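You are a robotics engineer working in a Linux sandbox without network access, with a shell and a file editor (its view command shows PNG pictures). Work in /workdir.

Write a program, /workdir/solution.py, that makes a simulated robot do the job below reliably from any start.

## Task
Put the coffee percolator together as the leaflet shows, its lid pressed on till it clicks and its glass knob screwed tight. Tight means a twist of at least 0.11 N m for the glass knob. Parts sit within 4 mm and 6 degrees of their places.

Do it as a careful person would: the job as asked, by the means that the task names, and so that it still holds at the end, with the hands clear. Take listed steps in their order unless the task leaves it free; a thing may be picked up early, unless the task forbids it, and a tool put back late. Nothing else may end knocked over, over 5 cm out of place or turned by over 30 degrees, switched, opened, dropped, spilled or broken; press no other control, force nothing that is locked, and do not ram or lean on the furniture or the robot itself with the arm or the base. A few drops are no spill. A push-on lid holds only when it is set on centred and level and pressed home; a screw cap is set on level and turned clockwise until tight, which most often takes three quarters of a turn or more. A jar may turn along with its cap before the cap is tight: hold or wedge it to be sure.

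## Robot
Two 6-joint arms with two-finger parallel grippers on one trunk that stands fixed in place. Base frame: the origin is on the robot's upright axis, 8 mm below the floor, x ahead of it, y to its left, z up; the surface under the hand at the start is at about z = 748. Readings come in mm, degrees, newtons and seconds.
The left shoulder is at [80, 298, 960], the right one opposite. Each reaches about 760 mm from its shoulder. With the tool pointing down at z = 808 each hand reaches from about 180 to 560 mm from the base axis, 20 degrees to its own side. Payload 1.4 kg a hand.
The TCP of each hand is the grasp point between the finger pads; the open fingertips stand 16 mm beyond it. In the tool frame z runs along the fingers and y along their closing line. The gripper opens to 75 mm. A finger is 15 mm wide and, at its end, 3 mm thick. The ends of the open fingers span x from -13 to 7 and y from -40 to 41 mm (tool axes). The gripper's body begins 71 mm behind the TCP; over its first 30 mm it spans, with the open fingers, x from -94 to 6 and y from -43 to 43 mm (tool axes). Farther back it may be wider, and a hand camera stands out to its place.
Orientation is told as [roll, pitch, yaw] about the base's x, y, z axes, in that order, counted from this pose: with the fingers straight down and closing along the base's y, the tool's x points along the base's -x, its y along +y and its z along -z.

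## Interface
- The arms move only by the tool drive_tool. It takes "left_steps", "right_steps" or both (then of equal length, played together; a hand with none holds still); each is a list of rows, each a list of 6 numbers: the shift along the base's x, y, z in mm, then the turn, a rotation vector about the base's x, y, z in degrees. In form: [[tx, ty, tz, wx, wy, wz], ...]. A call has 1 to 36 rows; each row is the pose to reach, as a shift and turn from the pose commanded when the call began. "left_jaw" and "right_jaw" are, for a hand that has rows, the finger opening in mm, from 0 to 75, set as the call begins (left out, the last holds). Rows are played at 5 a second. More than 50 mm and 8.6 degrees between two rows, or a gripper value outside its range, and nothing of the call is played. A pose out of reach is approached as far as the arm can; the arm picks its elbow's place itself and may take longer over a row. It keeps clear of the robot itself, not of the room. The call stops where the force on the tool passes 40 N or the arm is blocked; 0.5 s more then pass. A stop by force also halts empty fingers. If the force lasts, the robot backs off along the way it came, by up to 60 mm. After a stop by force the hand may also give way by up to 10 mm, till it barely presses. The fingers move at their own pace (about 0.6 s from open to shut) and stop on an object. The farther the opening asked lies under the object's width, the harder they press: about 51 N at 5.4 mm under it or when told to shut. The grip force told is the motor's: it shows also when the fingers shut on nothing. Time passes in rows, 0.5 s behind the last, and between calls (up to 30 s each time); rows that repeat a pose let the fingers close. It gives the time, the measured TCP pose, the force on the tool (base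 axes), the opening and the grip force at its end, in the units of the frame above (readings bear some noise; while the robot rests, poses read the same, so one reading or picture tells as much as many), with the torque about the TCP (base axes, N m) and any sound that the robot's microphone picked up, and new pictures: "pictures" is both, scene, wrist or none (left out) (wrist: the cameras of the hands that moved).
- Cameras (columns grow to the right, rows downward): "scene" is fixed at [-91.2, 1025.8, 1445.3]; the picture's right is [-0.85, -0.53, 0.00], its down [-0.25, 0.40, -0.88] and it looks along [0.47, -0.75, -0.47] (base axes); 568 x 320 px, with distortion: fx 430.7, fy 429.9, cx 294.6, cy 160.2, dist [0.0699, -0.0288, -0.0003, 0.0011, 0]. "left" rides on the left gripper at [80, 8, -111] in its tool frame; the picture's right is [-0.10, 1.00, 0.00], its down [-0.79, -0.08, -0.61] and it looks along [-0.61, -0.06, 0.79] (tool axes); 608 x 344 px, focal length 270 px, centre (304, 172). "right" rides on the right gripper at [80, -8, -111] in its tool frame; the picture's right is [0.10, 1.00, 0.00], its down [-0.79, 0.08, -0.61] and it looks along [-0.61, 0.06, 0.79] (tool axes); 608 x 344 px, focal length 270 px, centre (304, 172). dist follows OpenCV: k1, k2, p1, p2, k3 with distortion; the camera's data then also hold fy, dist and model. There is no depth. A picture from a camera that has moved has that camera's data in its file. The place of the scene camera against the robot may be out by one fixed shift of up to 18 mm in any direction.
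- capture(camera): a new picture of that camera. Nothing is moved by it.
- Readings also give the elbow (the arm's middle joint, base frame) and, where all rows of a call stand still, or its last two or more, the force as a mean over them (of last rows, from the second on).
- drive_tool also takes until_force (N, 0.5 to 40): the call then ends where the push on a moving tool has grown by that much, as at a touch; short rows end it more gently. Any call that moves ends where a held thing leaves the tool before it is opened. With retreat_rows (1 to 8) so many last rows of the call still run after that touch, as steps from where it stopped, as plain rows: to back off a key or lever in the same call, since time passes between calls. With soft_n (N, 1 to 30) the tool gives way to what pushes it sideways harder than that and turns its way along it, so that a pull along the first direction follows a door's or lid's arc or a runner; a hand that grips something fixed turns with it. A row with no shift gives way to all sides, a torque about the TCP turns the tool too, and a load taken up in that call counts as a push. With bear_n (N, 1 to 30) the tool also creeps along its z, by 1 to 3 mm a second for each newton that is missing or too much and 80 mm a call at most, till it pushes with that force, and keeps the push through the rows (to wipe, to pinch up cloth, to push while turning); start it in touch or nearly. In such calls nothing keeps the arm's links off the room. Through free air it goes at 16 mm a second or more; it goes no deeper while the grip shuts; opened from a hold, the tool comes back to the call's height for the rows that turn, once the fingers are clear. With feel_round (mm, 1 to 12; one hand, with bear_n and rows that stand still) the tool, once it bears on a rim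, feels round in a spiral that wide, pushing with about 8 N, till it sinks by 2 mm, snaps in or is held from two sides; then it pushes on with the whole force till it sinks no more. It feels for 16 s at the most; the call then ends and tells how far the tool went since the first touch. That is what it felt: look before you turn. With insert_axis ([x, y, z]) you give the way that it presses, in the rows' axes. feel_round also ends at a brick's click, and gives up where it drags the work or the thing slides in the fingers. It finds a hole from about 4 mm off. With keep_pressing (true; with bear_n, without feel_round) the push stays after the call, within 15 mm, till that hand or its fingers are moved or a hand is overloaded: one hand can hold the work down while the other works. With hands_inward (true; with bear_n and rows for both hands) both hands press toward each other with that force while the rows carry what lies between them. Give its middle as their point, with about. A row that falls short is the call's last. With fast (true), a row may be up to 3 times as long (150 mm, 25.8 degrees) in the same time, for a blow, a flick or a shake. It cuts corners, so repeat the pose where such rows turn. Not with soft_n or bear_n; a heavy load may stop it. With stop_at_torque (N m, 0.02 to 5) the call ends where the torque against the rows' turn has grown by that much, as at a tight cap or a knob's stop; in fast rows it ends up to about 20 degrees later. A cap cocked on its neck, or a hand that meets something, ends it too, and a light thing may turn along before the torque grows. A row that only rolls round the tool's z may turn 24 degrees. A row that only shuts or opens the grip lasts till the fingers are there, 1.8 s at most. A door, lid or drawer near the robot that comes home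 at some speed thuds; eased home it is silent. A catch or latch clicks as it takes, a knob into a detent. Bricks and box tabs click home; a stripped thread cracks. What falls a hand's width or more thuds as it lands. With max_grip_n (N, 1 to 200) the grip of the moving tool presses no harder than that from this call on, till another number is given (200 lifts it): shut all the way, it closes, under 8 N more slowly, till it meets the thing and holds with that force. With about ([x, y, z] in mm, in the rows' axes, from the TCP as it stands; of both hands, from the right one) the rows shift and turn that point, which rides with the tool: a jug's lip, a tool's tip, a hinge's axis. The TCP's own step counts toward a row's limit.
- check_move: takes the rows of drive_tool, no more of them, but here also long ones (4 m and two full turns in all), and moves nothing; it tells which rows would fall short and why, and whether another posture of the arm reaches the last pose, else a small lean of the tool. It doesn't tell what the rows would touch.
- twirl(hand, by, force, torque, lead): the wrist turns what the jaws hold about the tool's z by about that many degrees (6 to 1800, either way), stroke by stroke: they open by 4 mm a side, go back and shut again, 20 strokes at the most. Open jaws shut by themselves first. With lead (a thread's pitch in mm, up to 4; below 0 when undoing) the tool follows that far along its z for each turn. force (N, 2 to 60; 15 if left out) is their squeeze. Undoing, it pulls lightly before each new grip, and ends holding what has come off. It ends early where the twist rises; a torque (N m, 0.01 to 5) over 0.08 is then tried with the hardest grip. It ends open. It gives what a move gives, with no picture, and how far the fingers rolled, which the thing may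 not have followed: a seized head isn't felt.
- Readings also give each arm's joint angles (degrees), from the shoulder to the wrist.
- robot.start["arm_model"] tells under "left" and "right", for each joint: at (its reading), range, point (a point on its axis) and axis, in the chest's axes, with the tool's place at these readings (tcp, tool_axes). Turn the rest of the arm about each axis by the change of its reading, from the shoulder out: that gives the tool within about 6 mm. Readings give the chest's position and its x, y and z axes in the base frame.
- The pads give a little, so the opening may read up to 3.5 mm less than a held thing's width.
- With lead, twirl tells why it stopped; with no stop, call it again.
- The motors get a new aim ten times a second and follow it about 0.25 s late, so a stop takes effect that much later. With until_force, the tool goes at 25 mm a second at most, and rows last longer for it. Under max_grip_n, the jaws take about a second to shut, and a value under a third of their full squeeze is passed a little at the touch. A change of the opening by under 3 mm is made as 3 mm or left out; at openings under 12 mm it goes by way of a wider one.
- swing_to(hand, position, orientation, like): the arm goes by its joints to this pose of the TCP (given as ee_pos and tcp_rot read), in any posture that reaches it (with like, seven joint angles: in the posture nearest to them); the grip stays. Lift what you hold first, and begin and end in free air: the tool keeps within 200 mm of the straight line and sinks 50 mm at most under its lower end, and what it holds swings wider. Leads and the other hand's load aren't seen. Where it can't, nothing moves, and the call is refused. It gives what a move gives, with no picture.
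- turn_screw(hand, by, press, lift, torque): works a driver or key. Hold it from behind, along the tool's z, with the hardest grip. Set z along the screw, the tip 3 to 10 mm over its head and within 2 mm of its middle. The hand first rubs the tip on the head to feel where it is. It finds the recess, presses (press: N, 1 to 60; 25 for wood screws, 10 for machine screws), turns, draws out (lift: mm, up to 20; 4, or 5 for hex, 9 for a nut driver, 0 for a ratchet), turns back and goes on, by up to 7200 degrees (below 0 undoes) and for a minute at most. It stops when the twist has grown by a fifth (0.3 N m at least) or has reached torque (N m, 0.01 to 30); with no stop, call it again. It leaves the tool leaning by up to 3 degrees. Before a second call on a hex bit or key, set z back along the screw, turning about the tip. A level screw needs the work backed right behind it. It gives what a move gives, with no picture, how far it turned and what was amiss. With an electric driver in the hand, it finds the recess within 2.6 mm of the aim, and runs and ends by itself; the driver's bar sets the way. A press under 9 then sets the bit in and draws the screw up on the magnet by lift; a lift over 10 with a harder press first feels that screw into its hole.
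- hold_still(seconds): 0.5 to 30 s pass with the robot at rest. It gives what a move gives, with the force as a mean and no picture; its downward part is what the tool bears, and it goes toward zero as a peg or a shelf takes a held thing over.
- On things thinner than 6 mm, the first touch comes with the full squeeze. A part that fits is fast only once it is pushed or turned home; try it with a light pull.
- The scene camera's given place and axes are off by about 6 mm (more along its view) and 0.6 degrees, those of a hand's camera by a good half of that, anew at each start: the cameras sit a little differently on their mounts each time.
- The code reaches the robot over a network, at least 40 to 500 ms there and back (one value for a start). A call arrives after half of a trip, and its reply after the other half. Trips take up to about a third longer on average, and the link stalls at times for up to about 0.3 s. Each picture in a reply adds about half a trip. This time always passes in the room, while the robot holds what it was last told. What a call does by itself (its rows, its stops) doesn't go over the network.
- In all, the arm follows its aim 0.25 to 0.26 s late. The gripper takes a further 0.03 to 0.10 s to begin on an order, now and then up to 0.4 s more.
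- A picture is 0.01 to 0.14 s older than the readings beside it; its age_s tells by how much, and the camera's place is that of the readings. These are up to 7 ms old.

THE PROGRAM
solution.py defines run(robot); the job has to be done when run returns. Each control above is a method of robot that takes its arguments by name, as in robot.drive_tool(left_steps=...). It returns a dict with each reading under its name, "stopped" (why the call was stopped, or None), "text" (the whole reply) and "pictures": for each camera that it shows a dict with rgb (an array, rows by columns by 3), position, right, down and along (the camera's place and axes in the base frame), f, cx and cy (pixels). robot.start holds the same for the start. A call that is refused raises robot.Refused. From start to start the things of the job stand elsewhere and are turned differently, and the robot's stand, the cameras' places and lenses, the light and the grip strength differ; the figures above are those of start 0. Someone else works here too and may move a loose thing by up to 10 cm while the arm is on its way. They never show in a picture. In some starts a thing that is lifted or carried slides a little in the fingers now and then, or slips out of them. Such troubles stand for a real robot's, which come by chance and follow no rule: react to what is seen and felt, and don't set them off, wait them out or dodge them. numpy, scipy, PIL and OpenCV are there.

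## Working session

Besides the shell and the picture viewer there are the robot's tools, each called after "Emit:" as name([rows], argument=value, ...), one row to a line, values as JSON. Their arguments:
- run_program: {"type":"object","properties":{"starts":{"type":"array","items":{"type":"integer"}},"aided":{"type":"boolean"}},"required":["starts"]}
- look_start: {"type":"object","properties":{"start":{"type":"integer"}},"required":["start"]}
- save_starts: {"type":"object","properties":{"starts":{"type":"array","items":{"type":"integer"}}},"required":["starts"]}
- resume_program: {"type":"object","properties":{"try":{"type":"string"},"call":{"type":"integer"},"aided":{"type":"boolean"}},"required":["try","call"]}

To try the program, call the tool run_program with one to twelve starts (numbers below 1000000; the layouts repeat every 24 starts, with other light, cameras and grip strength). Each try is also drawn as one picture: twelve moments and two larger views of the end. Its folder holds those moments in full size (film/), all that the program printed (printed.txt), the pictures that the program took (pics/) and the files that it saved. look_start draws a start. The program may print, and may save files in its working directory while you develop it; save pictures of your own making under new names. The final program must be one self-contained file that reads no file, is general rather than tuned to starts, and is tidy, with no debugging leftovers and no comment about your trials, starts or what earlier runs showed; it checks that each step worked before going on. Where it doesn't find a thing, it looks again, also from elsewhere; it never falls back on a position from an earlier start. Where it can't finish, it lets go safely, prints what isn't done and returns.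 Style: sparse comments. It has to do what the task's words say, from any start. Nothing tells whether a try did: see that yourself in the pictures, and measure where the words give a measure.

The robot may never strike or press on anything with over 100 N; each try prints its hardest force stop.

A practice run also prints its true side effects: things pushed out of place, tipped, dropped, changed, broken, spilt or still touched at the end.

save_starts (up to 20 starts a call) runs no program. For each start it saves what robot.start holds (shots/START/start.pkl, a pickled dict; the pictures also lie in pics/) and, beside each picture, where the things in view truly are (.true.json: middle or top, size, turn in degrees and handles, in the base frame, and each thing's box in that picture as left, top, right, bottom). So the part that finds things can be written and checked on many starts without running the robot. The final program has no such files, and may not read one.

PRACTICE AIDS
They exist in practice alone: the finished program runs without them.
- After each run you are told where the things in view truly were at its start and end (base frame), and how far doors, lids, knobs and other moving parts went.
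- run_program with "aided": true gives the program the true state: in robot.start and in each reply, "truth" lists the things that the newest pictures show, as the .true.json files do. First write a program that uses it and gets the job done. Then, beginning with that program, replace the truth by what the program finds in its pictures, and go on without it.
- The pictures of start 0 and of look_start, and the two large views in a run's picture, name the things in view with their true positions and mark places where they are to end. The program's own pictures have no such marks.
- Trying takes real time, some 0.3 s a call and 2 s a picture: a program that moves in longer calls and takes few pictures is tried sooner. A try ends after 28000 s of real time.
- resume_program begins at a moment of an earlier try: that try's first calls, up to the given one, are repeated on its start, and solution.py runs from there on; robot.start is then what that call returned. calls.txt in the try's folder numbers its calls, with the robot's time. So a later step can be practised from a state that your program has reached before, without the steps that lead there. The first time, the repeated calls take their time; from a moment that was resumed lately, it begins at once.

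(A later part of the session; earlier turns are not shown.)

```bash
cd /workdir && cat mod/50_plan.py mod/25_arm.py
```

```text
# ---------------------------------------------------------------- planning

FINGERTIP = np.array([6.8, 0, 15.5])
BACK = pose((0, 0, -55))
PITCHES = np.r_[15:45:3, 45:54:1.5, 54:60:0.75, 60:80:3]
STEM_TIP, TUBE_TOP, NECK_TOP, WALL = 161.0, 129.0, 180.0, 54.0
RELAY_COST = 45
ARMS_APART = 55


@dataclass
class Handling:
    """How a part is gripped, and the heights of its foot as it meets what is in the pot, is let go and sits."""
    grips: tuple
    width: float
    force: float
    steepest: float
    meets: float
    let_go: float
    sits: float
    jaw: float = 0


HANDLING = {
    POT: Handling((128, 133, 138), 16, 200, 0, 0, 0, 0),
    STEM: Handling((128,), 12, 40, 54, 150, 4, 4),
    SPRING: Handling((9, 12), 15, 15, 50, STEM_TIP, 122, 70),
    BASKET: Handling((18, 26), 15, 40, 50, STEM_TIP, 118, 90),
    FILTER: Handling((13, 22), 22, 30, 45, STEM_TIP, 108, 93),
    PLATE: Handling((5, 7), 22, 40, 50, STEM_TIP, 137, 130),
    LID: Handling((22, 27), 26, 40, 36, 150, 142, 142),
    RING: Handling((2,), 42, 200, 50, NECK_TOP, 176, 162, jaw=36.5),
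    KNOB: Handling((3.5, 8), 41, 25, 36, NECK_TOP, 178, 170.1),
}


def filled(pieces):
    points = np.vstack([(piece[:, None] * s + piece * (1 - s)).reshape(-1, 3) for piece in pieces for s in (0.17, 0.33, 0.5)])
    return thinned(np.vstack([*pieces, points]))


def thinned(points):
    return points[np.unique(np.round(points / 14), axis=0, return_index=True)[1]]


@lru_cache
def hand_points(opening):
    return filled([*hand_pieces(opening), *CAMERA_PIECES, grid((-80, -8), (-36, 36), (-275, -200))])


def forearm_points(arm, X):
    elbow, wrist = (frame[:3, 3] for frame in chain(arm.side, solve_joints(arm.side, X)[0])[2:4])
    aside = 30 * direction(bearing(wrist - elbow) + 90)
    return np.vstack([np.linspace(elbow, wrist, 10) - 35 * UP + side * aside for side in (-1, 0, 1)])


def strain(arm, X):
    """A cost for poses near or past the arm's limits."""
    errors = arm.errors.reshape(7, 6)
    q = solve_joints(arm.side, shifted(X, -errors[0, :3]))[0] - (errors[:6, 3:] * JOINT_AXES).sum(1)
    stretch = solve_joints(arm.side, X)[1] - np.clip(direction(q[..., 0]) @ errors[0, :3], -8, 3)
    camera = (X @ arm.mount)[..., :3, 3] - errors[0, :3]
    past = np.max([np.maximum(JOINT_LOW - q, q - JOINT_HIGH).max(-1) * 4, stretch - FULL_STRETCH, 200 - stretch,
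                   np.minimum(TRUNK_FRONT - camera[..., 0], TRUNK_TOP - camera[..., 2])], 0)
    return np.maximum(past + 24, 0) ** 2 / 40 + IMPOSSIBLE * (past > 0)


def grasp_pose(place, heading, pitch):
    X = tool_pose((0, 0, 0), heading, pitch)
    return shifted(X, place - apply(X, FINGERTIP) - 1.5 * ramp(pitch, 50, 27) * direction(heading))


def within_reach(arm, X):
    """Leans the tool a little about its fingertips if the arm is too short for the pose."""
    leaning = (X @ pose(FINGERTIP, (0, -lean, 0)) @ pose(-FINGERTIP) for lean in np.arange(0, 3.1, 0.5))
    return next((Y for Y in leaning if (q := arm.joints_for(Y)) is not None and q[2] > JOINT_LOW[2]), X)


def stages(poses):
    return [between(A, B, s) for A, B in zip(poses, poses[1:]) for s in np.linspace(0, 1, 2 + int(distance(A, B) / 25))[1:]]


def sweep(points, *poses):
    return np.vstack([apply(X, points) for X in stages(poses)])


def space_taken(arm, points, *poses):
    return thinned(np.vstack([part for X in (poses[0], *stages(poses)) for part in (apply(X, points), forearm_points(arm, X))]))


def way_up(arm, X, points, posts, level):
    """The cost and end of the best straight way from X to where the hand and its load are above this level."""
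    rise = level - apply(X, points)[:, 2].min()
    if rise <= 0:
        return 0, X
    inward = bearing(arm.root - X[:3, 3])
    options = []
    for back, aside in [(0, 0), *product((25, 60, 100, 160), (0, -50, 50))]:
        end = shifted(X, rise * UP + back * direction(inward + aside))
        cost = 3 * strain(arm, end) + back / 50
        if cost < IMPOSSIBLE:
            cost += nearness(gap_to(sweep(points, X, end), posts))
        options.append((cost, end))
        if cost < 4:
            break
    return min(options, key=first)


def route(scene, arm, start, goal, points, heights=(), but=()):
    """The cost and poses of a way that leads over everything, or at one of the given heights if that is clear."""
    posts = scene.posts(but)
    options = []
    for level in (*np.add(scene.table, heights), max(posts[1:, 3].max(initial=0), scene.table + 160) + 30):
        (up, A), (down, B) = (way_up(arm, X, points, posts, level) for X in (start, goal))
        across = sweep(points, A, B)
        cost = up + down + nearness(gap_to(across, posts) - 4) + scene.strangeness(across) + (level - scene.table) / 30
        options.append((cost, [X for X in (A, B) if X is not start and X is not goal] + [goal]))
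    return min(options, key=first)


def work_costs(arm, shape, pot_foot):
    """For each pitch, the cost of putting the part into a pot that stands there."""
    handling = HANDLING[shape]
    X = pose(pot_foot + handling.grips[0] * UP, (0, 0, bearing(pot_foot - arm.root))) @ UPRIGHT_GRASPS
    costs = sum(strain(arm, shifted(X, height * UP)) for height in (handling.let_go, max(handling.meets, STEM_TIP) + 32))
    return costs + IMPOSSIBLE * (PITCHES > handling.steepest)


UPRIGHT_GRASPS = np.array([grasp_pose(np.zeros(3), 0, pitch) for pitch in PITCHES])


@dataclass(eq=False)
class Grasp:
    arm: Arm
    X: np.ndarray
    pitch: int
    height: float
    cost: float
    points: np.ndarray
    pull: np.ndarray = None


def grasps(scene, shape, foot):
    """All ways to get at a part that stands there, cheapest first. A plate too far off is pulled in by its edge."""
    options = reaches(scene, shape, foot, HANDLING[shape].grips)
    if shape is PLATE and all(grasp.cost > 2 * RELAY_COST for grasp in options):
        inward = direction(bearing(min((arm.root - foot for arm in scene.arms), key=norm)))
        options = reaches(scene, shape, foot + 37 * inward, (3,))
        for grasp in options:
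            grasp.pull = 55 * inward
            grasp.points = np.vstack([grasp.points, grasp.points + grasp.pull])
            grasp.cost += 2 * RELAY_COST
    return options


def reaches(scene, shape, foot, heights):
    handling = HANDLING[shape]
    approach = thinned(np.vstack([hand_points(handling.width + 22) - (0, 0, back) for back in (0, 22, 44, 66)]))
    options = []
    for arm, aside, height, side in product(scene.arms, span(60, 12), heights, (-WALL, WALL) if shape is POT else (0,)):
        heading = bearing(foot - arm.root) + aside
        poses = pose(foot + height * UP + side * direction(heading + 90), (0, 0, heading)) @ UPRIGHT_GRASPS
        costs = (abs(PITCHES - (40 if shape in (POT, STEM) else 24)) / 6) ** 1.5 + (aside / 25) ** 2
        costs += 2 * np.maximum(strain(arm, poses), strain(arm, poses @ BACK))
        costs += 3 * (height - handling.grips[0]) + max(-arm.side * foot[1], 0) / 30
        if shape is POT:
            wall_spanned = (POT_HEIGHT - height) * np.tan(PITCHES * RAD)
            costs += IMPOSSIBLE * ((wall_spanned > 33) | (abs(np.cos((heading - scene.handle) * RAD)) < 0.55))
        for pitch in np.flatnonzero(costs < IMPOSSIBLE):
            X = poses[pitch]
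            points = np.vstack([apply(X, approach), forearm_points(arm, X)])
            camera = apply(X, CAMERA_PIECES[0])[:, 2].min() - scene.table
            cost = costs[pitch] + max(10 - camera, 0) ** 2 / 4 + IMPOSSIBLE * (camera < 1) + scene.strangeness(points)
            options.append(Grasp(arm, X, pitch, height, cost, points[points[:, 2] < max(scene.table + 230, X[2, 3])]))
    return sorted((grasp for grasp in options if grasp.cost < IMPOSSIBLE), key=lambda grasp: grasp.cost)


def best_grasp(options, shape, posts, pot_foot=None):
    """The cheapest grasp among the posts, and its cost. Given the pot's place, it must also serve to put the part in."""
    best, work = (IMPOSSIBLE, None), {}
    for grasp in options:
        cost = grasp.cost
        if cost >= best[0]:
            break
        if pot_foot is not None:
            if grasp.arm not in work:
                work[grasp.arm] = work_costs(grasp.arm, shape, pot_foot)
            cost += work[grasp.arm][grasp.pitch]
        if cost < best[0]:
            best = min(best, (cost + nearness(gap_to(grasp.points, posts)), grasp), key=first)
    return best


class Outlook:
    """Rates how hard the rest of the job would be with one thing standing elsewhere."""

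    def __init__(self, scene, moved):
        self.scene, self.moved = scene, moved
        self.parts = [shape for shape in PARTS if shape in scene.things or shape is moved]
        self.options, self.posts = {}, {}
        for i, shape in enumerate(self.parts):
            self.posts[shape] = scene.posts([moved, *self.parts[:i + 1]])
            if shape is not moved:
                options = grasps(scene, shape, scene.things[shape].foot)
                for grasp in options:
                    grasp.cost += min(nearness(gap_to(grasp.points, self.posts[shape])), 2 * RELAY_COST)
                self.options[shape] = sorted(options, key=lambda grasp: grasp.cost)

    def reach_cost(self, places):
        near, far = np.sort([norm((places - arm.root)[..., :2], axis=-1) for arm in self.scene.arms], 0)
        cost = np.maximum(abs(near - 420) - 50, 0) ** 2 / 300
        return cost + np.maximum(far - 540, 0) ** 2 / (600 if self.moved is POT else 6000)

    def cost(self, foot, turn=0):
        own = self.scene.posts_of(self.moved, foot, turn)
        pot_foot = foot if self.moved is POT else self.scene.things[POT].foot
        total = self.reach_cost(foot)
        for shape in self.parts:
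            if shape is self.moved:
                return total + best_grasp(grasps(self.scene, shape, foot), shape, self.posts[shape], pot_foot)[0]
            direct = best_grasp(self.options[shape], shape, own, pot_foot)[0]
            total += direct if direct < RELAY_COST else min(direct, RELAY_COST + best_grasp(self.options[shape], shape, own)[0], 300)
        return total

    def free_places(self, count):
        places, posts = self.scene.places(10), self.scene.posts([self.moved])
        gap = (norm(places[:, None, :2] - posts[:, :2], axis=2) - posts[:, 2]).min(1) - self.moved.radius
        room = self.scene.room_at(places) - self.moved.radius
        costs = self.reach_cost(places) + np.maximum(70 - gap, 0) ** 2 / 100 + np.maximum(45 - room, 0) ** 2 / 60
        return peaks(places, (gap > 14) * (room > 8) / (1 + costs), count, 25 if self.moved is POT else 50)


def stand_for(outlook, start, hold):
    """The best place to set down a held thing: its cost, the poses that lead to just above it, and the turn."""
    scene, shape, arm, Z = outlook.scene, hold.shape, hold.arm, hold.Z
    held = start @ Z
    body = np.vstack([shape.hull, apply(pose(turn=(0, 0, scene.handle - bearing(held[:3, 0]))), np.vstack([HANDLE, SPOUT]))])
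    points = np.vstack([hand_points(HANDLING[shape].width + 22), apply(Z, body if shape is POT else shape.hull)])
    posts, options = scene.posts([shape]), []
    for foot in outlook.free_places(40 if shape is POT else 12):
        later = None
        for aside in (0, -20, 20, -40, 40):
            heading = bearing(foot - arm.root) + aside
            X, turn = pose(foot + 14 * UP, (0, 0, heading)) @ inv(Z), heading - bearing(held[:3, 0])
            near = np.vstack([apply(shifted(X, -14 * UP), points), apply(X @ BACK, hand_points(50))])
            cost = strain(arm, X) + nearness(gap_to(near, posts)) + scene.strangeness(near) + abs(aside) / 20
            if cost < IMPOSSIBLE:
                later = outlook.cost(foot, turn) if later is None or shape is POT else later
                options.append((cost + later + norm(foot - held[:3, 3]) / 60, X, turn))
    best = (3 * IMPOSSIBLE, None, 0)
    for cost, X, turn in sorted(options, key=first)[:40]:
        if cost < best[0]:
            way, poses = route(scene, arm, start, X, points, (14, 60), [shape])
            best = min(best, (cost + way, poses, turn), key=first)
    return best


def side_step(scene, arm, X, points):
    """A clear pose beside X, for a second line of sight."""
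    options, base = [], pose(arm.root)
    for aside, rise in product((-90, -55, 55, 90), (10, 45)):
        Y = base @ pose(rise * UP, aside / norm((X[:3, 3] - arm.root)[:2]) / RAD * UP) @ inv(base) @ X
        swept = sweep(points, X, shifted(X, rise * UP), Y)
        cost = strain(arm, Y) + nearness(gap_to(swept, scene.posts())) + scene.strangeness(swept) + rise / 20 - abs(aside) / 15
        options.append((cost, [shifted(X, rise * UP), Y]))
    return min(options, key=first)


def looking_at(arm, target, heading, pitch, away):
    X = tool_pose((0, 0, 0), heading, pitch)
    return shifted(X, target - apply(X @ arm.mount, away * unit(np.array([0, -0.12, 1]))))


def hands_gap(points, others):
    return cKDTree(others).query(points, distance_upper_bound=200)[0].min()


def lookout(scene, arm, target, busy, heading_of_other, best_pitch):
    """A pose from which this arm sees the target well and from the side, clear of the other arm's points."""
    points, posts = hand_points(75), scene.posts()
    options = []
    for aside, pitch, away in product(span(45, 15), (20, 30, 40), (250, 280, 320, 370, 430)):
        heading = bearing(target - arm.root) + aside
        X = looking_at(arm, target, heading, pitch, away)
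        cost = strain(arm, X) + away / 20 + abs(pitch - best_pitch) / 3 + abs(aside) / 20 + 20 * np.cos((heading - heading_of_other) * RAD) ** 2
        if cost < min(options, key=first, default=[IMPOSSIBLE])[0]:
            cost += nearness(gap_to(apply(X, points), posts) - 12) + nearness(hands_gap(space_taken(arm, points, X), busy) - ARMS_APART + 10)
        options.append((cost, X))
    return min(options, key=first)[1]


# ---------------------------------------------------------------- moving

# How far an aim must lead each joint to overcome its friction, turning backward and forward.
FRICTION = np.array([(0.4, 1.8, 1.3, 1.15, 0.95, 0.8), (0.4, 1.45, 0.6, 1.2, 0.95, 0.7)])
STIFFNESS = np.array([80, 80, 80, 11, 10, 10]) * 1000 * RAD
TAP_FLOOR = np.array([(0.8, 2.6, 1.6, 2.0, 1.7, 1.3), (0.8, 2.1, 0.9, 1.8, 1.7, 1.3)])
TAP_SCATTER = np.array([0.1, 0.1, 0.25, 0.08, 0.06, 0.1])
TAP_GAIN = 0.5
JOINTS = np.arange(6)


class Body:
    """The robot, with its newest readings."""

    def __init__(self, robot):
        self.robot, self.reply = robot, robot.start
        self.heard = ""

    def call(self, control, **arguments):
        try:
            reply = getattr(self.robot, control)(**arguments)
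        except self.robot.Refused as refusal:
            raise Setback(f"a move was refused ({refusal})") from refusal
        self.reply = {**self.reply, **reply}
        self.heard += str(reply.get("heard", ""))
        called(control, reply)  # DEV
        return self.reply


class Arm(Limb):
    def __init__(self, name, body):
        super().__init__(name, body.reply)
        self.body = body
        self.aim, self.adrift = self.read_pose(body.reply), True
        self.friction, self.tap_floor = FRICTION.copy(), TAP_FLOOR.copy()

    @property
    def q(self):
        return self.read_joints(self.body.reply)

    @property
    def tool(self):
        return self.tool_at(self.q)

    @property
    def opening(self):
        return self.body.reply[self.name + "_opening"]

    @property
    def torque(self):
        return self.body.reply[self.name + "_wrist_torque"][2]

    def levers(self, q, point):
        """The motion of a point that rides with the tool, for a degree of each joint."""
        tool = self.tool_at(q)
        return np.array([deviation(self.tool_at(q + turn), tool, point) for turn in np.eye(6) / 10]).T * 10

    def lead_for(self, q, point, wrench):
        """How far the aims must lead the joints for the tool to exert this force (N) and torque (N mm)."""
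        levers = self.levers(q, point) / [[RAD], [RAD], [RAD], [1], [1], [1]]
        return levers[:len(wrench)].T @ wrench / STIFFNESS

    def loading(self, q):
        """The shoulder's friction grows as the arm reaches out."""
        frames = chain(0, np.r_[0, q[1:]])
        return np.where(JOINTS == 1, (frames[5][0, 3] + frames[6][0, 3] - 80) / 880, 1)

    def rest(self):
        """Makes the present pose the commanded one, if that is not known."""
        if self.adrift:
            reply = self.body.reply
            self.aim = self.read_pose(reply)
            with suppress(Setback):
                self.body.call("swing_to", hand=self.name, position=reply[self.name + "_ee_pos"],
                               orientation=reply[self.name + "_tcp_rot"], like=reply[self.name + "_joint angles"])
                self.adrift = False

    def play(self, aims, jaw=None, **options):
        if jaw is not None:
            options[self.name + "_jaw"] = float(np.clip(jaw, 0, 75))
        for k in range(0, len(aims), 36):
            self.rest()
            poses = [chain(self.side, q.clip(JOINT_LOW - OVERRUN, JOINT_HIGH + OVERRUN))[6] for q in aims[k:k + 36]]
            rows = [[*(X[:3, 3] - self.aim[:3, 3]), *twist(X @ inv(self.aim))[3:]] for X in poses]
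            unsure, self.adrift = self.adrift, True
            reply = self.body.call("drive_tool", fast=True, **{self.name + "_steps": rows}, **options)
            self.aim, self.adrift = poses[-1], unsure or bool(reply["stopped"]) or "approached as far" in reply["text"]
            if reply["stopped"]:
                raise Setback(reply["stopped"])

    def led(self, track):
        """Aims that make the joints run through the track in spite of their friction, and their last directions."""
        steps = np.diff(np.vstack([self.q, track]), axis=0)
        way = np.tanh(steps / (abs(steps).max(1, keepdims=True) + 1e-6) / 0.03)
        lead = way * np.where(way > 0, self.friction[1], self.friction[0]) * [self.loading(q) for q in track]
        return list(track + lead), way[-1] * (abs(steps[-3:].sum(0)) > 0.8)

    def follow(self, track, jaw=None, push=None, free=True, **options):
        aims, way = self.led(track)
        aims += [aims[-1], aims[-1], track[-1]]
        if push is not None:
            aims = [q + self.lead_for(q, *push) for q in aims]
        self.play(aims, jaw, **options)
        if distance(self.tool, self.tool_at(track[-1])) > 40:
            self.adrift = True
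            raise Setback("a pose was not reached")
        if free and push is None and not self.adrift:
            log('move', self.name, track, way, self.friction.copy(), self.q)  # DEV
            self.friction[(way > 0).astype(int), JOINTS] += 0.25 * ((track[-1] - self.q) * way).clip(-0.6, 0.6)

    def track(self, goals, step):
        """Joint readings along straight lines through the goals."""
        track, start = [], self.tool
        for goal in goals:
            turn = norm(twist(goal @ inv(start))[3:])
            count = int(max(norm(goal[:3, 3] - start[:3, 3]), 6 * turn) / step) + 1
            shares = np.r_[np.arange(1, count), count - 0.3, count] / count
            track += [self.joints_for(between(start, goal, share)) for share in shares]
            start = goal
        if track[-1] is None:
            raise Setback("a pose is out of reach")
        return np.array([q for q in track if q is not None])

    def move(self, *goals, step=40, **options):
        self.follow(self.track(goals, step), **options)

    def nudge(self, goal, point, allowed, push=None):
        """Taps the fewest and finest joints until the point is where it would be with the tool at the goal."""
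        allowed = np.array(allowed, float)
        self.tap_floor += 0.2 * (TAP_FLOOR - self.tap_floor)
        for _ in range(12):
            q, error = self.q, deviation(goal, self.tool, point) / allowed
            if abs(error).max() < 1:
                return True
            levers = self.levers(q, point) / allowed[:, None]
            plans = []
            for used in list(product((0, 1), repeat=6))[1:]:
                turn = np.linalg.solve((levers * used).T @ (levers * used) + 0.02 * np.eye(6), (levers * used).T @ error)
                left = abs(levers @ turn - error)
                scatter = norm(levers * used * (TAP_SCATTER + 0.2 * abs(turn)))
                plans.append((scatter + norm(left) ** 2 + 30 * max(left.max() - 0.75, 0), turn))
            turn = min(plans, key=first)[1]
            turn *= min(1, 1.8 / abs(turn).max())
            way, floors = np.sign(turn), ((turn > 0).astype(int), JOINTS)
            base = q if push is None else q + self.lead_for(q, *push)
            self.play([base + way * self.tap_floor[floors] * self.loading(q) + turn / TAP_GAIN, base + turn])
            went = (self.q - q) * way
            log('tap', self.name, turn, self.tap_floor[floors].copy(), went, error * allowed)  # DEV
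            self.tap_floor[floors] += abs(way) * np.where(went < 0.06, 0.25, (abs(turn) - went).clip(-0.3, 0.3))
            self.tap_floor = np.minimum(self.tap_floor, TAP_FLOOR + 1.3)
        return False

    def grip(self, opening, force=200):
        self.rest()
        self.play([solve_joints(self.side, self.aim)[0]] * 3, opening, max_grip_n=force)
```

```bash
cd /workdir && cat build.sh dev/head.py L; cat resume.txt; sh build.sh
```

```text
cd /workdir; cat mod/*.py dev/head.py $1 > solution.py; python3 -m py_compile solution.py
import pickle as _pk
_F=open('log.pkl','wb');_T=open('log.txt','w')
np.set_printoptions(precision=2,suppress=True,linewidth=200)
def log(*a):
    _pk.dump(a,_F);_F.flush()
def say(*a):
    print(*[round(float(x),2) if isinstance(x,(float,np.floating)) else x for x in a],file=_T,flush=True)
_N={'percolator pot':POT,'pump stem':STEM,'stem spring':SPRING,'coffee basket':BASKET,'mesh filter':FILTER,'spreader plate':PLATE,'percolator lid':LID,'seal ring':RING,'glass knob':KNOB}
def true_rel(job,shape):
    T={_N[t['name']]:t for t in job.body.reply.get('truth') or [] if t['name'] in _N}
    if POT not in T or shape not in T: return ''
    f=lambda t:np.r_[t['centre'][:2],t['foot_top_z'][0]]
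    return 'T%s t%s'%((f(T[shape])-f(T[POT])+13.3*direction(T[POT]['yaw'])).round(1),T[shape]['tilt'])
_K=[0]
def show(v,things,tag):
    import os
    os.makedirs('my',exist_ok=True);scale=2
    im=cv2.resize((255*(v.rgb/255)**.8).astype('u1'),None,fx=scale,fy=scale,interpolation=cv2.INTER_CUBIC)
    for t in things:
        Z=inv(v.X)@t.X;eye=inv(Z)[:3,3];P,_=t.shape.edges(eye,4*norm(eye)/v.f);x=apply(Z,P);uv=v.project(x);ok=v.clear[v.index(uv)]&(x[:,2]>20)
        for o in things:
            if o is not t: I=inv(o.X)@t.X;ok&=~o.shape.hides(apply(I,P),apply(I,eye))
        for q in (uv[ok]+.5)*scale-.5: cv2.circle(im,tuple(np.round(q*4).astype(int)),2,(0,255,0),-1,cv2.LINE_AA,2)
    _K[0]+=1;cv2.imwrite('my/%03d_%s_%s.jpg'%(_K[0],tag,v.arm.name[0]),im[::-1,::-1,::-1])
    print('#%d'%_K[0],end='',file=_T)
_C=[0]
def called(control,r):
    _C[0]+=1
    t=r['text']
    if r.get('stopped'): say('  !stopped',_C[0],r['stopped'])
    for line in t.split('\n'):
        if any(w in line.lower() for w in ('sound','click','thud','crack','heard','approached')): say('  !',_C[0],line[:300])
class _P(_pk.Pickler):
    def persistent_id(s,o):
        if isinstance(o,Body): return 'BODY'
        if isinstance(o,Shape) or isinstance(o,type):
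            for k,v in globals().items():
                if v is o and k.isidentifier() and k!='Rotation': return k
def checkpoint(job,tag):
    with open('ck_%d.pkl'%_C[0],'wb') as f: _P(f).dump(job)
    say('== ck',_C[0],tag,job.body.reply['clock'])
def restore(robot,path):
    body=Body(robot)
    class U(_pk.Unpickler):
        def persistent_load(s,k): return body if k=='BODY' else globals()[k]
    _C[0]=int(path.split('_')[-1][:-4])
    return U(open(path,'rb')).load()
def truth(job,shape):
    for t in job.body.reply.get('truth') or []:
        if _N.get(t['name']) is shape: return t['centre'],t['foot_top_z'],'yaw',t['yaw'],'tilt',t['tilt']

def qs(found): return [(round(float(s.quality),2),s.count) for s in found]
def report(job,tag,views,pot,part,found):
    for v in views: show(v,[pot,part],tag)
    rel=inv(pot.X)@part.X
    say(' '+tag,part.shape.name[:4],rel[:3,3].round(1),'t%.1f'%tilt(rel),qs(found),true_rel(job,part.shape),true_rel(job,STEM) if tag=='held' and part.shape in(SPRING,BASKET,FILTER,PLATE) else '')
def finish(job):
    say('END',[s.name for s in job.done],job.body.reply['clock'],_C[0])
_A=Assembler
Arm.adrift=False
def _make(robot):
    import os
    if robot.start['clock']>0:
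        job=restore(robot,open('/workdir/resume.txt').read().strip())
        job.body.call('hold_still',seconds=.5)
        return job
    return _A(robot)
_run=run
def run(robot):
    global Assembler
    Assembler=_make
    try: _run(robot)
    except Exception:
        import traceback;say(traceback.format_exc());raise
#!/bin/sh
grep -v "  find" /workdir/runs/$1/log.txt | sed -e 's/  */ /g' -e 's/\[ /[/g' -e 's/, /,/g' -e 's/(0\./(./g' -e 's/),(/ /g' -e "s/'//g" | cut -c1-170
/workdir/runs/035_start16/ck_226.pkl
```

Emit:
run_program(starts=[3,4,59,69,10,11,12,14], aided=true)

```text
start 3: the program ran to its end; ended at 812 s after 488 calls; force stops 0; side effects: none; picture: runs/038_start3/film.png
truly, at the start (base frame, mm): percolator pot middle [621.0, -90.0, 819.0], turned 28.0 degrees; pump stem middle [741.0, 76.0, 823.0], turned -103.0 degrees; stem spring middle [478.0, -138.0, 754.0], turned -141.0 degrees; coffee basket middle [490.0, 202.0, 764.0], turned -12.0 degrees; mesh filter middle [459.0, 39.0, 761.0], turned -174.0 degrees; spreader plate middle [739.0, -279.0, 751.0], turned 55.0 degrees; seal ring middle [446.0, -191.0, 748.0], turned -6.0 degrees; percolator lid middle [553.0, -288.0, 763.0], turned 112.0 degrees; glass knob middle [556.0, 94.0, 760.0], turned -95.0 degrees; rubber grommet middle [470.0, -567.0, 751.0], turned -94.0 degrees; cover thumb nut middle [522.0, 425.0, 750.0], turned -94.0 degrees; cover thumb nut middle [516.0, 350.0, 750.0], turned -94.0 degrees; rubber grommet middle [466.0, -619.0, 751.0], turned -94.0 degrees; burner thumb nut middle [462.0, -676.0, 750.0], turned -94.0 degrees; large burner cap middle [556.0, -563.0, 748.0], turned -94.0 degrees; spares holder middle [542.0, 624.0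, 753.0], turned -94.0 degrees
truly, at the end (base frame, mm): percolator pot middle [533.0, -55.0, 819.0], turned 9.0 degrees; seal ring middle [521.0, -57.0, 910.0], turned 3.0 degrees; percolator lid middle [521.0, -57.0, 905.0], turned 123.0 degrees; glass knob middle [521.0, -57.0, 930.0], turned -96.0 degrees; cover thumb nut middle [516.0, 350.0, 750.0], turned -94.0 degrees; rubber grommet middle [470.0, -567.0, 751.0], turned -94.0 degrees; rubber grommet middle [466.0, -619.0, 751.0], turned -94.0 degrees; large burner cap middle [556.0, -563.0, 748.0], turned -94.0 degrees
The percolator is assembled.

start 4: the program ran to its end; ended at 490 s after 230 calls; force stops 0; side effects: none; picture: runs/038_start4/film.png
truly, at the start (base frame, mm): percolator pot middle [650.0, -44.0, 825.0], turned -154.0 degrees; pump stem middle [778.0, 105.0, 828.0], turned -126.0 degrees; stem spring middle [477.0, -219.0, 760.0], turned -80.0 degrees; coffee basket middle [633.0, 148.0, 770.0], turned 9.0 degrees; mesh filter middle [494.0, 170.0, 766.0], turned 130.0 degrees; spreader plate middle [732.0, -283.0, 757.0], turned -119.0 degrees; seal ring middle [447.0, -30.0, 754.0], turned -120.0 degrees; percolator lid middle [514.0, -330.0, 769.0], turned 106.0 degrees; glass knob middle [455.0, -102.0, 765.0], turned 106.0 degrees
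truly, at the end (base frame, mm): percolator pot middle [459.0, 55.0, 825.0], turned -158.0 degrees; pump stem middle [470.0, 61.0, 832.0], turned -176.0 degrees; stem spring middle [474.0, -220.0, 757.0], turned 112.0 degrees; coffee basket middle [633.0, 148.0, 770.0], turned 9.0 degrees; mesh filter middle [494.0, 170.0, 766.0], turned 130.0 degrees; spreader plate middle [732.0, -283.0, 757.0], turned -119.0 degrees; seal ring middle [447.0, -30.0, 754.0], turned -120.0 degrees; percolator lid middle [514.0, -330.0, 769.0], turned 106.0 degrees; glass knob middle [455.0, -102.0, 765.0], turned 106.0 degrees; cover thumb nut middle [519.0, 388.0, 756.0], turned -96.0 degrees; rubber grommet middle [452.0, -528.0, 756.0], turned -96.0 degrees; rubber grommet middle [447.0, -580.0, 756.0], turned -96.0 degrees; large burner cap middle [538.0, -526.0, 754.0], turned -96.0 degrees; burner thumb nut middle [441.0, -637.0, 756.0], turned -96.0 degrees; large flame ring middle [524.0, -614.0, 754.0], turned -96.0 degrees
Setback: stopped in row 9 (right hand): the held thing left the tool; the commanded pose is now the measured one
Setback: the spring is not where it was
Setback: the spring is not where it was
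Setback: the fingers missed the spring
Setback: the spring is not where it was
Not fitted: spring, basket, filter, plate, lid, seal ring, knob

start 59: the program ran to its end; ended at 803 s after 457 calls; force stops 0; side effects: none; picture: runs/038_start59/film.png
truly, at the start (base frame, mm): percolator pot middle [641.0, -52.0, 820.0], turned 171.0 degrees; pump stem middle [451.0, -34.0, 824.0], turned 65.0 degrees; stem spring middle [751.0, 122.0, 755.0], turned 68.0 degrees; coffee basket middle [581.0, 98.0, 765.0], turned -108.0 degrees; mesh filter middle [427.0, 157.0, 762.0], turned 27.0 degrees; spreader plate middle [716.0, -212.0, 752.0], turned 127.0 degrees; seal ring middle [571.0, -241.0, 749.0], turned -107.0 degrees; percolator lid middle [425.0, -230.0, 764.0], turned 88.0 degrees; glass knob middle [438.0, -123.0, 761.0], turned 77.0 degrees; cover thumb nut middle [422.0, 343.0, 751.0], turned -88.0 degrees; cover thumb nut middle [419.0, 418.0, 751.0], turned -88.0 degrees; panel cover middle [599.0, 294.0, 777.0], turned 2.0 degrees
truly, at the end (base frame, mm): percolator pot middle [564.0, -82.0, 820.0], turned 146.0 degrees; pump stem middle [574.0, -89.0, 828.0], turned 53.0 degrees; coffee basket middle [574.0, -89.0, 835.0], turned -117.0 degrees; mesh filter middle [430.0, 160.0, 762.0], turned 26.0 degrees; seal ring middle [571.0, -241.0, 749.0], turned -107.0 degrees; percolator lid middle [425.0, -230.0, 764.0], turned 88.0 degrees; glass knob middle [438.0, -123.0, 761.0], turned 77.0 degrees; rubber grommet middle [478.0, -575.0, 752.0], turned -88.0 degrees; panel cover middle [599.0, 294.0, 777.0], turned 2.0 degrees; fuse panel middle [586.0, 513.0, 796.0], turned -88.0 degrees; rubber grommet middle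 [479.0, -626.0, 752.0], turned -88.0 degrees; large burner cap middle [562.0, -561.0, 749.0], turned -88.0 degrees
Setback: a move was refused (row 1 steps farther than a row can; nothing moved)
Setback: the fingers missed the spring
Setback: a pose is out of reach
Setback: stopped in row 9 (right hand): the held thing left the tool; the commanded pose is now the measured one
Setback: the basket is not to be seen in its place
Setback: the basket is not to be seen in its place
Setback: the basket is not to be seen in its place
Setback: the basket is not to be seen in its place
Setback: the basket is not to be seen in its place
Not fitted: basket, filter, plate, lid, seal ring, knob

start 69: the program ran to its end; ended at 901 s after 589 calls; force stops 0; side effects: none; picture: runs/038_start69/film.png
truly, at the start (base frame, mm): percolator pot middle [535.0, -40.0, 818.0], turned -89.0 degrees; pump stem middle [656.0, 151.0, 822.0], turned -46.0 degrees; stem spring middle [692.0, 9.0, 753.0], turned 110.0 degrees; coffee basket middle [538.0, 188.0, 763.0], turned 77.0 degrees; mesh filter middle [380.0, 181.0, 760.0], turned 164.0 degrees; spreader plate middle [581.0, -230.0, 750.0], turned 2.0 degrees; seal ring middle [698.0, -120.0, 747.0], turned -27.0 degrees; percolator lid middle [419.0, -253.0, 762.0], turned 165.0 degrees; glass knob middle [392.0, -102.0, 759.0], turned -79.0 degrees; rubber grommet middle [416.0, -537.0, 750.0], turned -93.0 degrees; burner thumb nut middle [411.0, -646.0, 749.0], turned -93.0 degrees; large burner cap middle [501.0, -530.0, 747.0], turned -93.0 degrees; cover thumb nut middle [433.0, 382.0, 749.0], turned -93.0 degrees; large flame ring middle [492.0, -619.0, 748.0], turned -93.0 degrees; panel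 cover middle [605.0, 319.0, 775.0], turned -3.0 degrees; large burner head middle [488.0, -706.0, 754.0], turned -93.0 degrees
truly, at the end (base frame, mm): percolator pot middle [427.0, 18.0, 818.0], turned -47.0 degrees; seal ring middle [417.0, 27.0, 909.0], turned -6.0 degrees; percolator lid middle [418.0, 27.0, 904.0], turned -160.0 degrees; glass knob middle [418.0, 27.0, 929.0], turned -55.0 degrees; rubber grommet middle [416.0, -537.0, 750.0], turned -93.0 degrees; rubber grommet middle [413.0, -589.0, 750.0], turned -93.0 degrees; large burner cap middle [501.0, -530.0, 747.0], turned -93.0 degrees; panel cover middle [605.0, 319.0, 775.0], turned -3.0 degrees; burner thumb nut middle [411.0, -646.0, 749.0], turned -93.0 degrees; large flame ring middle [492.0, -619.0, 748.0], turned -93.0 degrees
Setback: stopped in row 7 (left hand): the held thing left the tool; the commanded pose is now the measured one
Setback: the filter is not where it was
Setback: stopped in row 6 (right hand): the held thing left the tool; the commanded pose is now the measured one
The percolator is assembled.

start 10: the program ran to its end; ended at 800 s after 620 calls; force stops 0; side effects: none; picture: runs/038_start10/film.png
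truly, at the start (base frame, mm): percolator pot middle [534.0, 40.0, 819.0], turned 99.0 degrees; pump stem middle [670.0, 37.0, 822.0], turned -23.0 degrees; stem spring middle [409.0, 131.0, 754.0], turned -167.0 degrees; coffee basket middle [472.0, 245.0, 764.0], turned -76.0 degrees; mesh filter middle [346.0, 296.0, 760.0], turned -156.0 degrees; spreader plate middle [629.0, -115.0, 751.0], turned -89.0 degrees; seal ring middle [397.0, 51.0, 748.0], turned 153.0 degrees; percolator lid middle [479.0, -168.0, 763.0], turned 140.0 degrees; glass knob middle [355.0, 146.0, 759.0], turned 91.0 degrees; rubber grommet middle [488.0, -458.0, 750.0], turned -83.0 degrees; large burner cap middle [571.0, -438.0, 748.0], turned -83.0 degrees; rubber grommet middle [494.0, -510.0, 750.0], turned -83.0 degrees; burner thumb nut middle [500.0, -567.0, 750.0], turned -83.0 degrees; large flame ring middle [576.0, -527.0, 748.0], turned -83.0 degrees; cover thumb nut middle [358.0, 451.0, 750.0], turned -83.0 degrees; drip bowl middle [694.0, -418.0, 750.0], turned -83.0 degrees
truly, at the end (base frame, mm): percolator pot middle [400.0, -55.0, 819.0], turned 29.0 degrees; seal ring middle [389.0, -60.0, 910.0], turned 158.0 degrees; percolator lid middle [389.0, -61.0, 905.0], turned 128.0 degrees; glass knob middle [389.0, -61.0, 929.0], turned 52.0 degrees; rubber grommet middle [488.0, -458.0, 750.0], turned -83.0 degrees; panel cover middle [538.0, 417.0, 775.0], turned 7.0 degrees; rubber grommet middle [494.0, -510.0, 750.0], turned -83.0 degrees; large burner cap middle [571.0, -438.0, 748.0], turned -83.0 degrees; burner thumb nut middle [500.0, -567.0, 750.0], turned -83.0 degrees; large flame ring middle [576.0, -527.0, 748.0], turned -83.0 degrees
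Setback: the plate is not where it was
The percolator is assembled.

start 11: the program ran to its end; ended at 1066 s after 578 calls; force stops 0; side effects: none; picture: runs/038_start11/film.png
truly, at the start (base frame, mm): percolator pot middle [593.0, -104.0, 811.0], turned 171.0 degrees; pump stem middle [403.0, -86.0, 815.0], turned 65.0 degrees; stem spring middle [703.0, 70.0, 746.0], turned 68.0 degrees; coffee basket middle [533.0, 46.0, 757.0], turned -108.0 degrees; mesh filter middle [379.0, 105.0, 753.0], turned 27.0 degrees; spreader plate middle [667.0, -264.0, 743.0], turned 127.0 degrees; seal ring middle [523.0, -293.0, 740.0], turned -107.0 degrees; percolator lid middle [377.0, -282.0, 755.0], turned 88.0 degrees; glass knob middle [390.0, -175.0, 752.0], turned 77.0 degrees; cover thumb nut middle [374.0, 291.0, 742.0], turned -88.0 degrees; panel cover middle [550.0, 242.0, 768.0], turned 2.0 degrees; cover thumb nut middle [371.0, 366.0, 742.0], turned -88.0 degrees
truly, at the end (base frame, mm): percolator pot middle [492.0, -112.0, 811.0], turned 135.0 degrees; seal ring middle [502.0, -122.0, 903.0], turned -54.0 degrees; percolator lid middle [501.0, -121.0, 898.0], turned 96.0 degrees; glass knob middle [501.0, -121.0, 922.0], turned 68.0 degrees; panel cover middle [566.0, 243.0, 768.0], turned 3.0 degrees; rubber grommet middle [429.0, -626.0, 743.0], turned -88.0 degrees; large burner cap middle [514.0, -612.0, 740.0], turned -88.0 degrees; rubber grommet middle [431.0, -678.0, 743.0], turned -88.0 degrees
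Setback: the spring is not where it was
Setback: the seal ring has slipped
The percolator is assembled.

start 12: the program ran to its end; ended at 746 s after 407 calls; force stops 0; side effects: none; picture: runs/038_start12/film.png
truly, at the start (base frame, mm): percolator pot middle [521.0, -94.0, 820.0], turned -94.0 degrees; pump stem middle [650.0, -156.0, 824.0], turned -143.0 degrees; stem spring middle [382.0, -129.0, 755.0], turned 154.0 degrees; coffee basket middle [570.0, 77.0, 765.0], turned 173.0 degrees; mesh filter middle [392.0, 159.0, 762.0], turned -141.0 degrees; spreader plate middle [574.0, -345.0, 752.0], turned 140.0 degrees; seal ring middle [384.0, -10.0, 749.0], turned 90.0 degrees; percolator lid middle [406.0, -370.0, 764.0], turned -99.0 degrees; glass knob middle [374.0, -194.0, 761.0], turned -71.0 degrees; cover thumb nut middle [449.0, 309.0, 751.0], turned -96.0 degrees; cover thumb nut middle [457.0, 383.0, 751.0], turned -96.0 degrees
truly, at the end (base frame, mm): percolator pot middle [521.0, -94.0, 820.0], turned -94.0 degrees; pump stem middle [518.0, -81.0, 839.0], turned -129.0 degrees; coffee basket middle [517.0, -80.0, 846.0], turned 165.0 degrees; mesh filter middle [392.0, 159.0, 762.0], turned -141.0 degrees; spreader plate middle [574.0, -345.0, 752.0], turned 140.0 degrees; seal ring middle [384.0, -10.0, 749.0], turned 90.0 degrees; percolator lid middle [406.0, -370.0, 764.0], turned -99.0 degrees; glass knob middle [374.0, -194.0, 761.0], turned -71.0 degrees; cover thumb nut middle [449.0, 309.0, 751.0], turned -96.0 degrees; cover thumb nut middle [457.0, 383.0, 751.0], turned -96.0 degrees; rubber grommet middle [378.0, -607.0, 752.0], turned -96.0 degrees; spares holder middle [483.0, 582.0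, 754.0], turned -96.0 degrees; large burner cap middle [464.0, -605.0, 749.0], turned -96.0 degrees; rubber grommet middle [373.0, -659.0, 752.0], turned -96.0 degrees; panel cover middle [618.0, 236.0, 777.0], turned -6.0 degrees; fuse panel middle [636.0, 455.0, 796.0], turned -96.0 degrees
Setback: a pose was not reached
Setback: the spring is not where it was
Setback: the basket has slipped
Setback: a pose is out of reach
Setback: the fingers missed the basket
Setback: the basket is not to be seen in its place
Setback: the fingers missed the basket
Not fitted: basket, filter, plate, lid, seal ring, knob

start 14: the program ran to its end; ended at 1046 s after 705 calls; force stops 0; side effects: none; picture: runs/038_start14/film.png
truly, at the start (base frame, mm): percolator pot middle [703.0, -53.0, 823.0], turned -146.0 degrees; pump stem middle [680.0, 235.0, 827.0], turned -129.0 degrees; stem spring middle [498.0, 44.0, 758.0], turned 154.0 degrees; coffee basket middle [598.0, 107.0, 768.0], turned -86.0 degrees; mesh filter middle [480.0, 252.0, 765.0], turned -97.0 degrees; spreader plate middle [721.0, -235.0, 755.0], turned -167.0 degrees; seal ring middle [473.0, -49.0, 752.0], turned 87.0 degrees; percolator lid middle [490.0, -183.0, 767.0], turned 60.0 degrees; glass knob middle [457.0, 150.0, 764.0], turned 173.0 degrees; cover thumb nut middle [483.0, 488.0, 754.0], turned -88.0 degrees; cover thumb nut middle [486.0, 413.0, 754.0], turned -88.0 degrees; rubber grommet middle [544.0, -504.0, 755.0], turned -88.0 degrees; rubber grommet middle [546.0, -556.0, 755.0], turned -88.0 degrees; spares holder middle [481.0, 688.0, 758.0], turned -88.0 degrees; large burner cap middle [629.0, -490.0, 752.0], turned -88.0 degrees
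truly, at the end (base frame, mm): percolator pot middle [560.0, -64.0, 823.0], turned -180.0 degrees; seal ring middle [574.0, -63.0, 914.0], turned 136.0 degrees; percolator lid middle [573.0, -64.0, 909.0], turned 48.0 degrees; glass knob middle [573.0, -64.0, 934.0], turned 83.0 degrees; cover thumb nut middle [486.0, 413.0, 754.0], turned -88.0 degrees; cover thumb nut middle [483.0, 488.0, 754.0], turned -88.0 degrees; rubber grommet middle [544.0, -504.0, 755.0], turned -88.0 degrees; rubber grommet middle [546.0, -556.0, 755.0], turned -88.0 degrees; panel cover middle [663.0, 364.0, 780.0], turned 2.0 degrees
Setback: a pose was not reached
Setback: a pose was not reached
The percolator is assembled.
```

```bash
cd /workdir && ./L 038_start4 | sed -n '/ck .* spring/,$p' | head -90
```

```text
== ck 84 spring 186.3
spring right cost 1.84 pitch 33.0 h 9 t 186.3
 aside -5.5 [6.95 -89.53 10. ]
#13 pick [(.82,42 .83,46)] [4.53 0.4 -1.03] [34.12 4.76 -48.85]
#14 pick [(.81,42 .83,46 .78,66)] [4.06 0.26 -0.55] [-0.8 -0.12 1.36]
 grip 13.9 13.8
 !stopped 98 stopped in row 9 (right hand): the held thing left the tool; the commanded pose is now the measured one
 ! 98 heard: thud
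SETBACK stopped in row 9 (right hand): the held thing left the tool; the commanded pose is now the measured one
table 750.55 handle 201 ([459.0,55.0,825.0],[750.0,900.0],yaw,-158.0,tilt,0)
== ck 126 spring 265.3
spring right cost 1.84 pitch 33.0 h 9 t 265.3
 aside -5.5 [6.59 -89.54 10. ]
#15 pick [(.52,44 .43,49)] [2.06 -4.59 0.21] [27.05 0.95 -49.96]
SETBACK the spring is not where it was
table 750.88 handle 201 ([459.0,55.0,825.0],[750.0,900.0],yaw,-158.0,tilt,0)
== ck 156 spring 328.9
spring right cost 1.84 pitch 33.0 h 9 t 328.9
 aside -5.5 [6.48 -89.55 10. ]
#16 pick [(.48,44 .44,46)] [3.74 -3.88 -0.23] [30.4 2.6 -49.41]
SETBACK the spring is not where it was
table 751.06 handle 204 ([459.0,55.0,825.0],[750.0,900.0],yaw,-158.0,tilt,0)
== ck 186 spring 389.1
spring right cost 1.84 pitch 33.0 h 9 t 389.1
 aside -5.5 [7.06 -89.5 10. ]
#17 pick [(.52,44 .51,49)] [0.95 -4.89 -0.38] [29.27 0.08 -48.25]
#18 pick [(.55,44 .51,46 .49,66)] [1.63 -4.86 -1.17] [0.48 -0.19 -0.53]
 grip 0.0 25.4
SETBACK the fingers missed the spring
table 751.25 handle 201 ([459.0,55.0,825.0],[750.0,900.0],yaw,-158.0,tilt,0)
== ck 224 spring 466.6
spring right cost 1.84 pitch 33.0 h 9 t 466.6
 aside -5.5 [6.47 -89.56 10. ]
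#19 pick [(.54,42 .47,46)] [3.97 0.45 -1.16] [32.18 5.75 -51.31]
SETBACK the spring is not where it was
END [stem] 489.4 230
```

```bash
cd /workdir && ./L 038_start12 | head -70
```

```text
table 744.09 handle 267 ([521.0,-94.0,820.0],[745.0,895.0],yaw,-94.0,tilt,0)
== ck 28 pot 43.5
rearrange? pot 24.8 0.3
== ck 28 stem 43.5
stem right cost 0.19 pitch 42.0 h 128 t 43.5
#1 pick [(.82,119)] [2.79 -0.16 2.45] [39.36 8.18 -36.27]
#2 pick [(.82,116 .86,149)] [3.92 -0.13 1.81] [0.89 -0.4 -1.03]
 grip 6.6 44.5
== ck 37 over pot 85.3
#3#4 held stem [-4.3 1.9 173.8] t0.6 [(.81,114 .73,298 .77,141)] T[-3.9 0.7 173. ] t0 
== ck 48 settle 99.4
#5#6 seat stem [0.2 -1.1 4.1] t0.1 [(.83,55 .84,28)] T[-0.9 -1.3 4. ] t0 
== ck 53 spring 106.0
spring right cost 0.35 pitch 27.0 h 9 t 106.0
 aside -5.5 [30.81 -84.27 10. ]
#7 pick [(.77,42 .49,46)] [5.03 2.4 -0.99] [24.71 15.92 -51.68]
#8 pick [(.8,42 .48,46 .8,64)] [4.88 2.22 -0.65] [0.62 -0.09 1.01]
 grip 13.2 12.0
== ck 66 over pot 133.8
#9#10 held spri [0.3 5.4 189.9] t1.0 [(.86,273 .73,30 .8,398 .43,16)] T[-4.9 2.7 192. ] t1 T[-0.9 -1.3 4. ] t0
#11#12 held spri [-0.2 -1.7 167.8] t2.0 [(.62,368 .81,31 .79,399 .52,14)] T[-4.9 -4.3 169. ] t0 T[-0.9 -1.3 4. ] t0
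#13#14 held spri [1.6 -0.4 165.8] t0.3 [(.82,364 .8,31 .79,395 .61,15)] T[-3.9 -2.3 169. ] t0 T[-0.9 -1.3 4. ] t0
#15#16 held spri [0.2 -0.7 166. ] t0.1 [(.82,366 .83,31 .8,394 .59,14)] T[-4.9 -2.3 169. ] t1 T[-0.9 -1.3 4. ] t0
#17#18 held spri [-0.7 -1.1 157. ] t1.0 [(.81,376 .85,34 .79,387 .49,14)] T[-4.9 -3.3 161. ] t0 T[-0.9 -1.3 4. ] t0
SETBACK a pose was not reached
table 744.56 handle 267 ([521.0,-94.0,820.0],[745.0,895.0],yaw,-94.0,tilt,0)
== ck 121 spring 214.9
spring right cost 0.35 pitch 27.0 h 9 t 214.9
 aside -5.5 [31.45 -84.03 10. ]
#19 pick [(.0,43 .02,49)] [0.56 -0.69 1.66] [23.87 11.67 -47.15]
SETBACK the spring is not where it was
table 744.66 handle 267 ([521.0,-94.0,820.0],[745.0,895.0],yaw,-94.0,tilt,0)
== ck 151 spring 275.2
spring right cost 0.23 pitch 24.0 h 9 t 275.2
 aside -5.5 [14.72 -88.53 10. ]
#20 pick [(.84,43 .8,39)] [5.28 1.97 -2.05] [27.38 3.3 -51.58]
#21 pick [(.85,43 .81,39 .73,48)] [5.27 1.9 -2.08] [-0.02 -0.34 0.72]
 grip 14.0 14.5
== ck 165 over pot 312.6
#22#23 held spri [0.7 -0.4 183.2] t0.8 [(.85,294 .82,35 .79,383 .47,15)] T[-2.9 -2.3 187. ] t0 T[0.1 -0.3 4. ] t0
#24#25 held spri [-0.3 -0.6 167.9] t1.2 [(.82,363 .68,35 .79,383 .51,15)] T[-3.9 -1.3 171. ] t1 T[0.1 -0.3 4. ] t0
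#26#27 held spri [-1. -1.1 166.9] t1.3 [(.82,364 .82,34 .78,380 .58,15)] T[-4.9 -2.3 169. ] t2 T[0.1 -0.3 4. ] t0
#28#29 held spri [0.1 -0.2 166.7] t1.1 [(.81,363 .8,33 .78,380 .65,14)] T[-3.9 -1.3 169. ] t1 T[0.1 -0.3 4. ] t0
#30#31 held spri [-1.7 -0.7 157.3] t1.5 [(.81,376 .87,34 .78,372 .68,15)] T[-4.9 -2.3 161. ] t0 T[0.1 -0.3 4. ] t0
== ck 198 settle 347.9
#32#33 seat stem [2.1 1.8 3.2] t0.0 [(.78,63 .77,27)] T[0.1 0.7 4. ] t0 
 grip 6.2 51.9
#34#35 seat stem [0.9 -0.3 3.6] t0.0 [(.83,49 .73,28)] T[-1.9 -1.3 4. ] t0 
== ck 220 basket 379.6
basket left cost 5.2 pitch 42.0 h 18 t 379.6
#36 pick [(.66,429)] [1.65 0.61 2.36] [36.73 -13.08 -37.67]
#37 pick [(.66,428 .64,386)] [1.37 0.17 2.64] [-0.02 -0.29 1.03]
 grip 13.2 36.5
== ck 230 over pot 404.5
#38#39 held bask [-0.9 -2.1 182.6] t1.0 [(.85,129 .69,354 .83,290 .83,186)] T[-1.9 -2.3 183. ] t0 T[-1.9 -1.3 4. ] t0
#40#41 held bask [0.5 -0.4 165.8] t0.2 [(.75,217 .71,353 .84,278 .82,185)] T[-0.9 -0.3 166. ] t1 T[-1.9 -1.3 4. ] t0
#42#43 held bask [-0.9 0.8 149.3] t1.7 [(.77,268 .69,353 .83,276 .83,178)] T[-1.9 0.7 148. ] t2 T[-1.9 -0.3 4. ] t1
== ck 243 settle 419.1
#44#45 seat bask [-1.5 0.4 87.9] t0.5 [(.4,279 .34,92)] T[-1.9 -0.3 70. ] t0 
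#46#47 seat bask [3.5 -0.2 110.4] t4.2 [(.35,401 .39,195)] T[-1.9 -0.3 70. ] t0 
#48#49 seat bask [0.6 1.3 114.9] t4.7 [(.42,415 .54,195)] T[-1.9 -0.3 70. ] t0 
#50#51 seat bask [1.1 1.9 116. ] t4.5 [(.45,421 .51,197)] T[-1.9 -0.3 70. ] t0 
#52#53 seat bask [-2.8 -3.5 123.6] t9.9 [(.46,447 .45,199)] T[-1.9 -0.3 70. ] t0 
#54#55 stem stem [-1.5 0.9 4.3] t0.0 [(.69,15 .66,16)] T[-1.9 0.7 4. ] t0 
 grip 6.4 47.4
== ck 257 over pot 450.9
#56#57 held bask [-2.9 -1.8 177.2] t1.4 [(.81,140 .28,382 .75,282 .29,210)] T[-1.9 -1.3 136. ] t1 T[-2.9 -1.3 70. ] t1
SETBACK the basket has slipped
table 744.75 handle 267 ([521.0,-94.0,820.0],[745.0,895.0],yaw,-94.0,tilt,0)
== ck 287 basket 497.9
```

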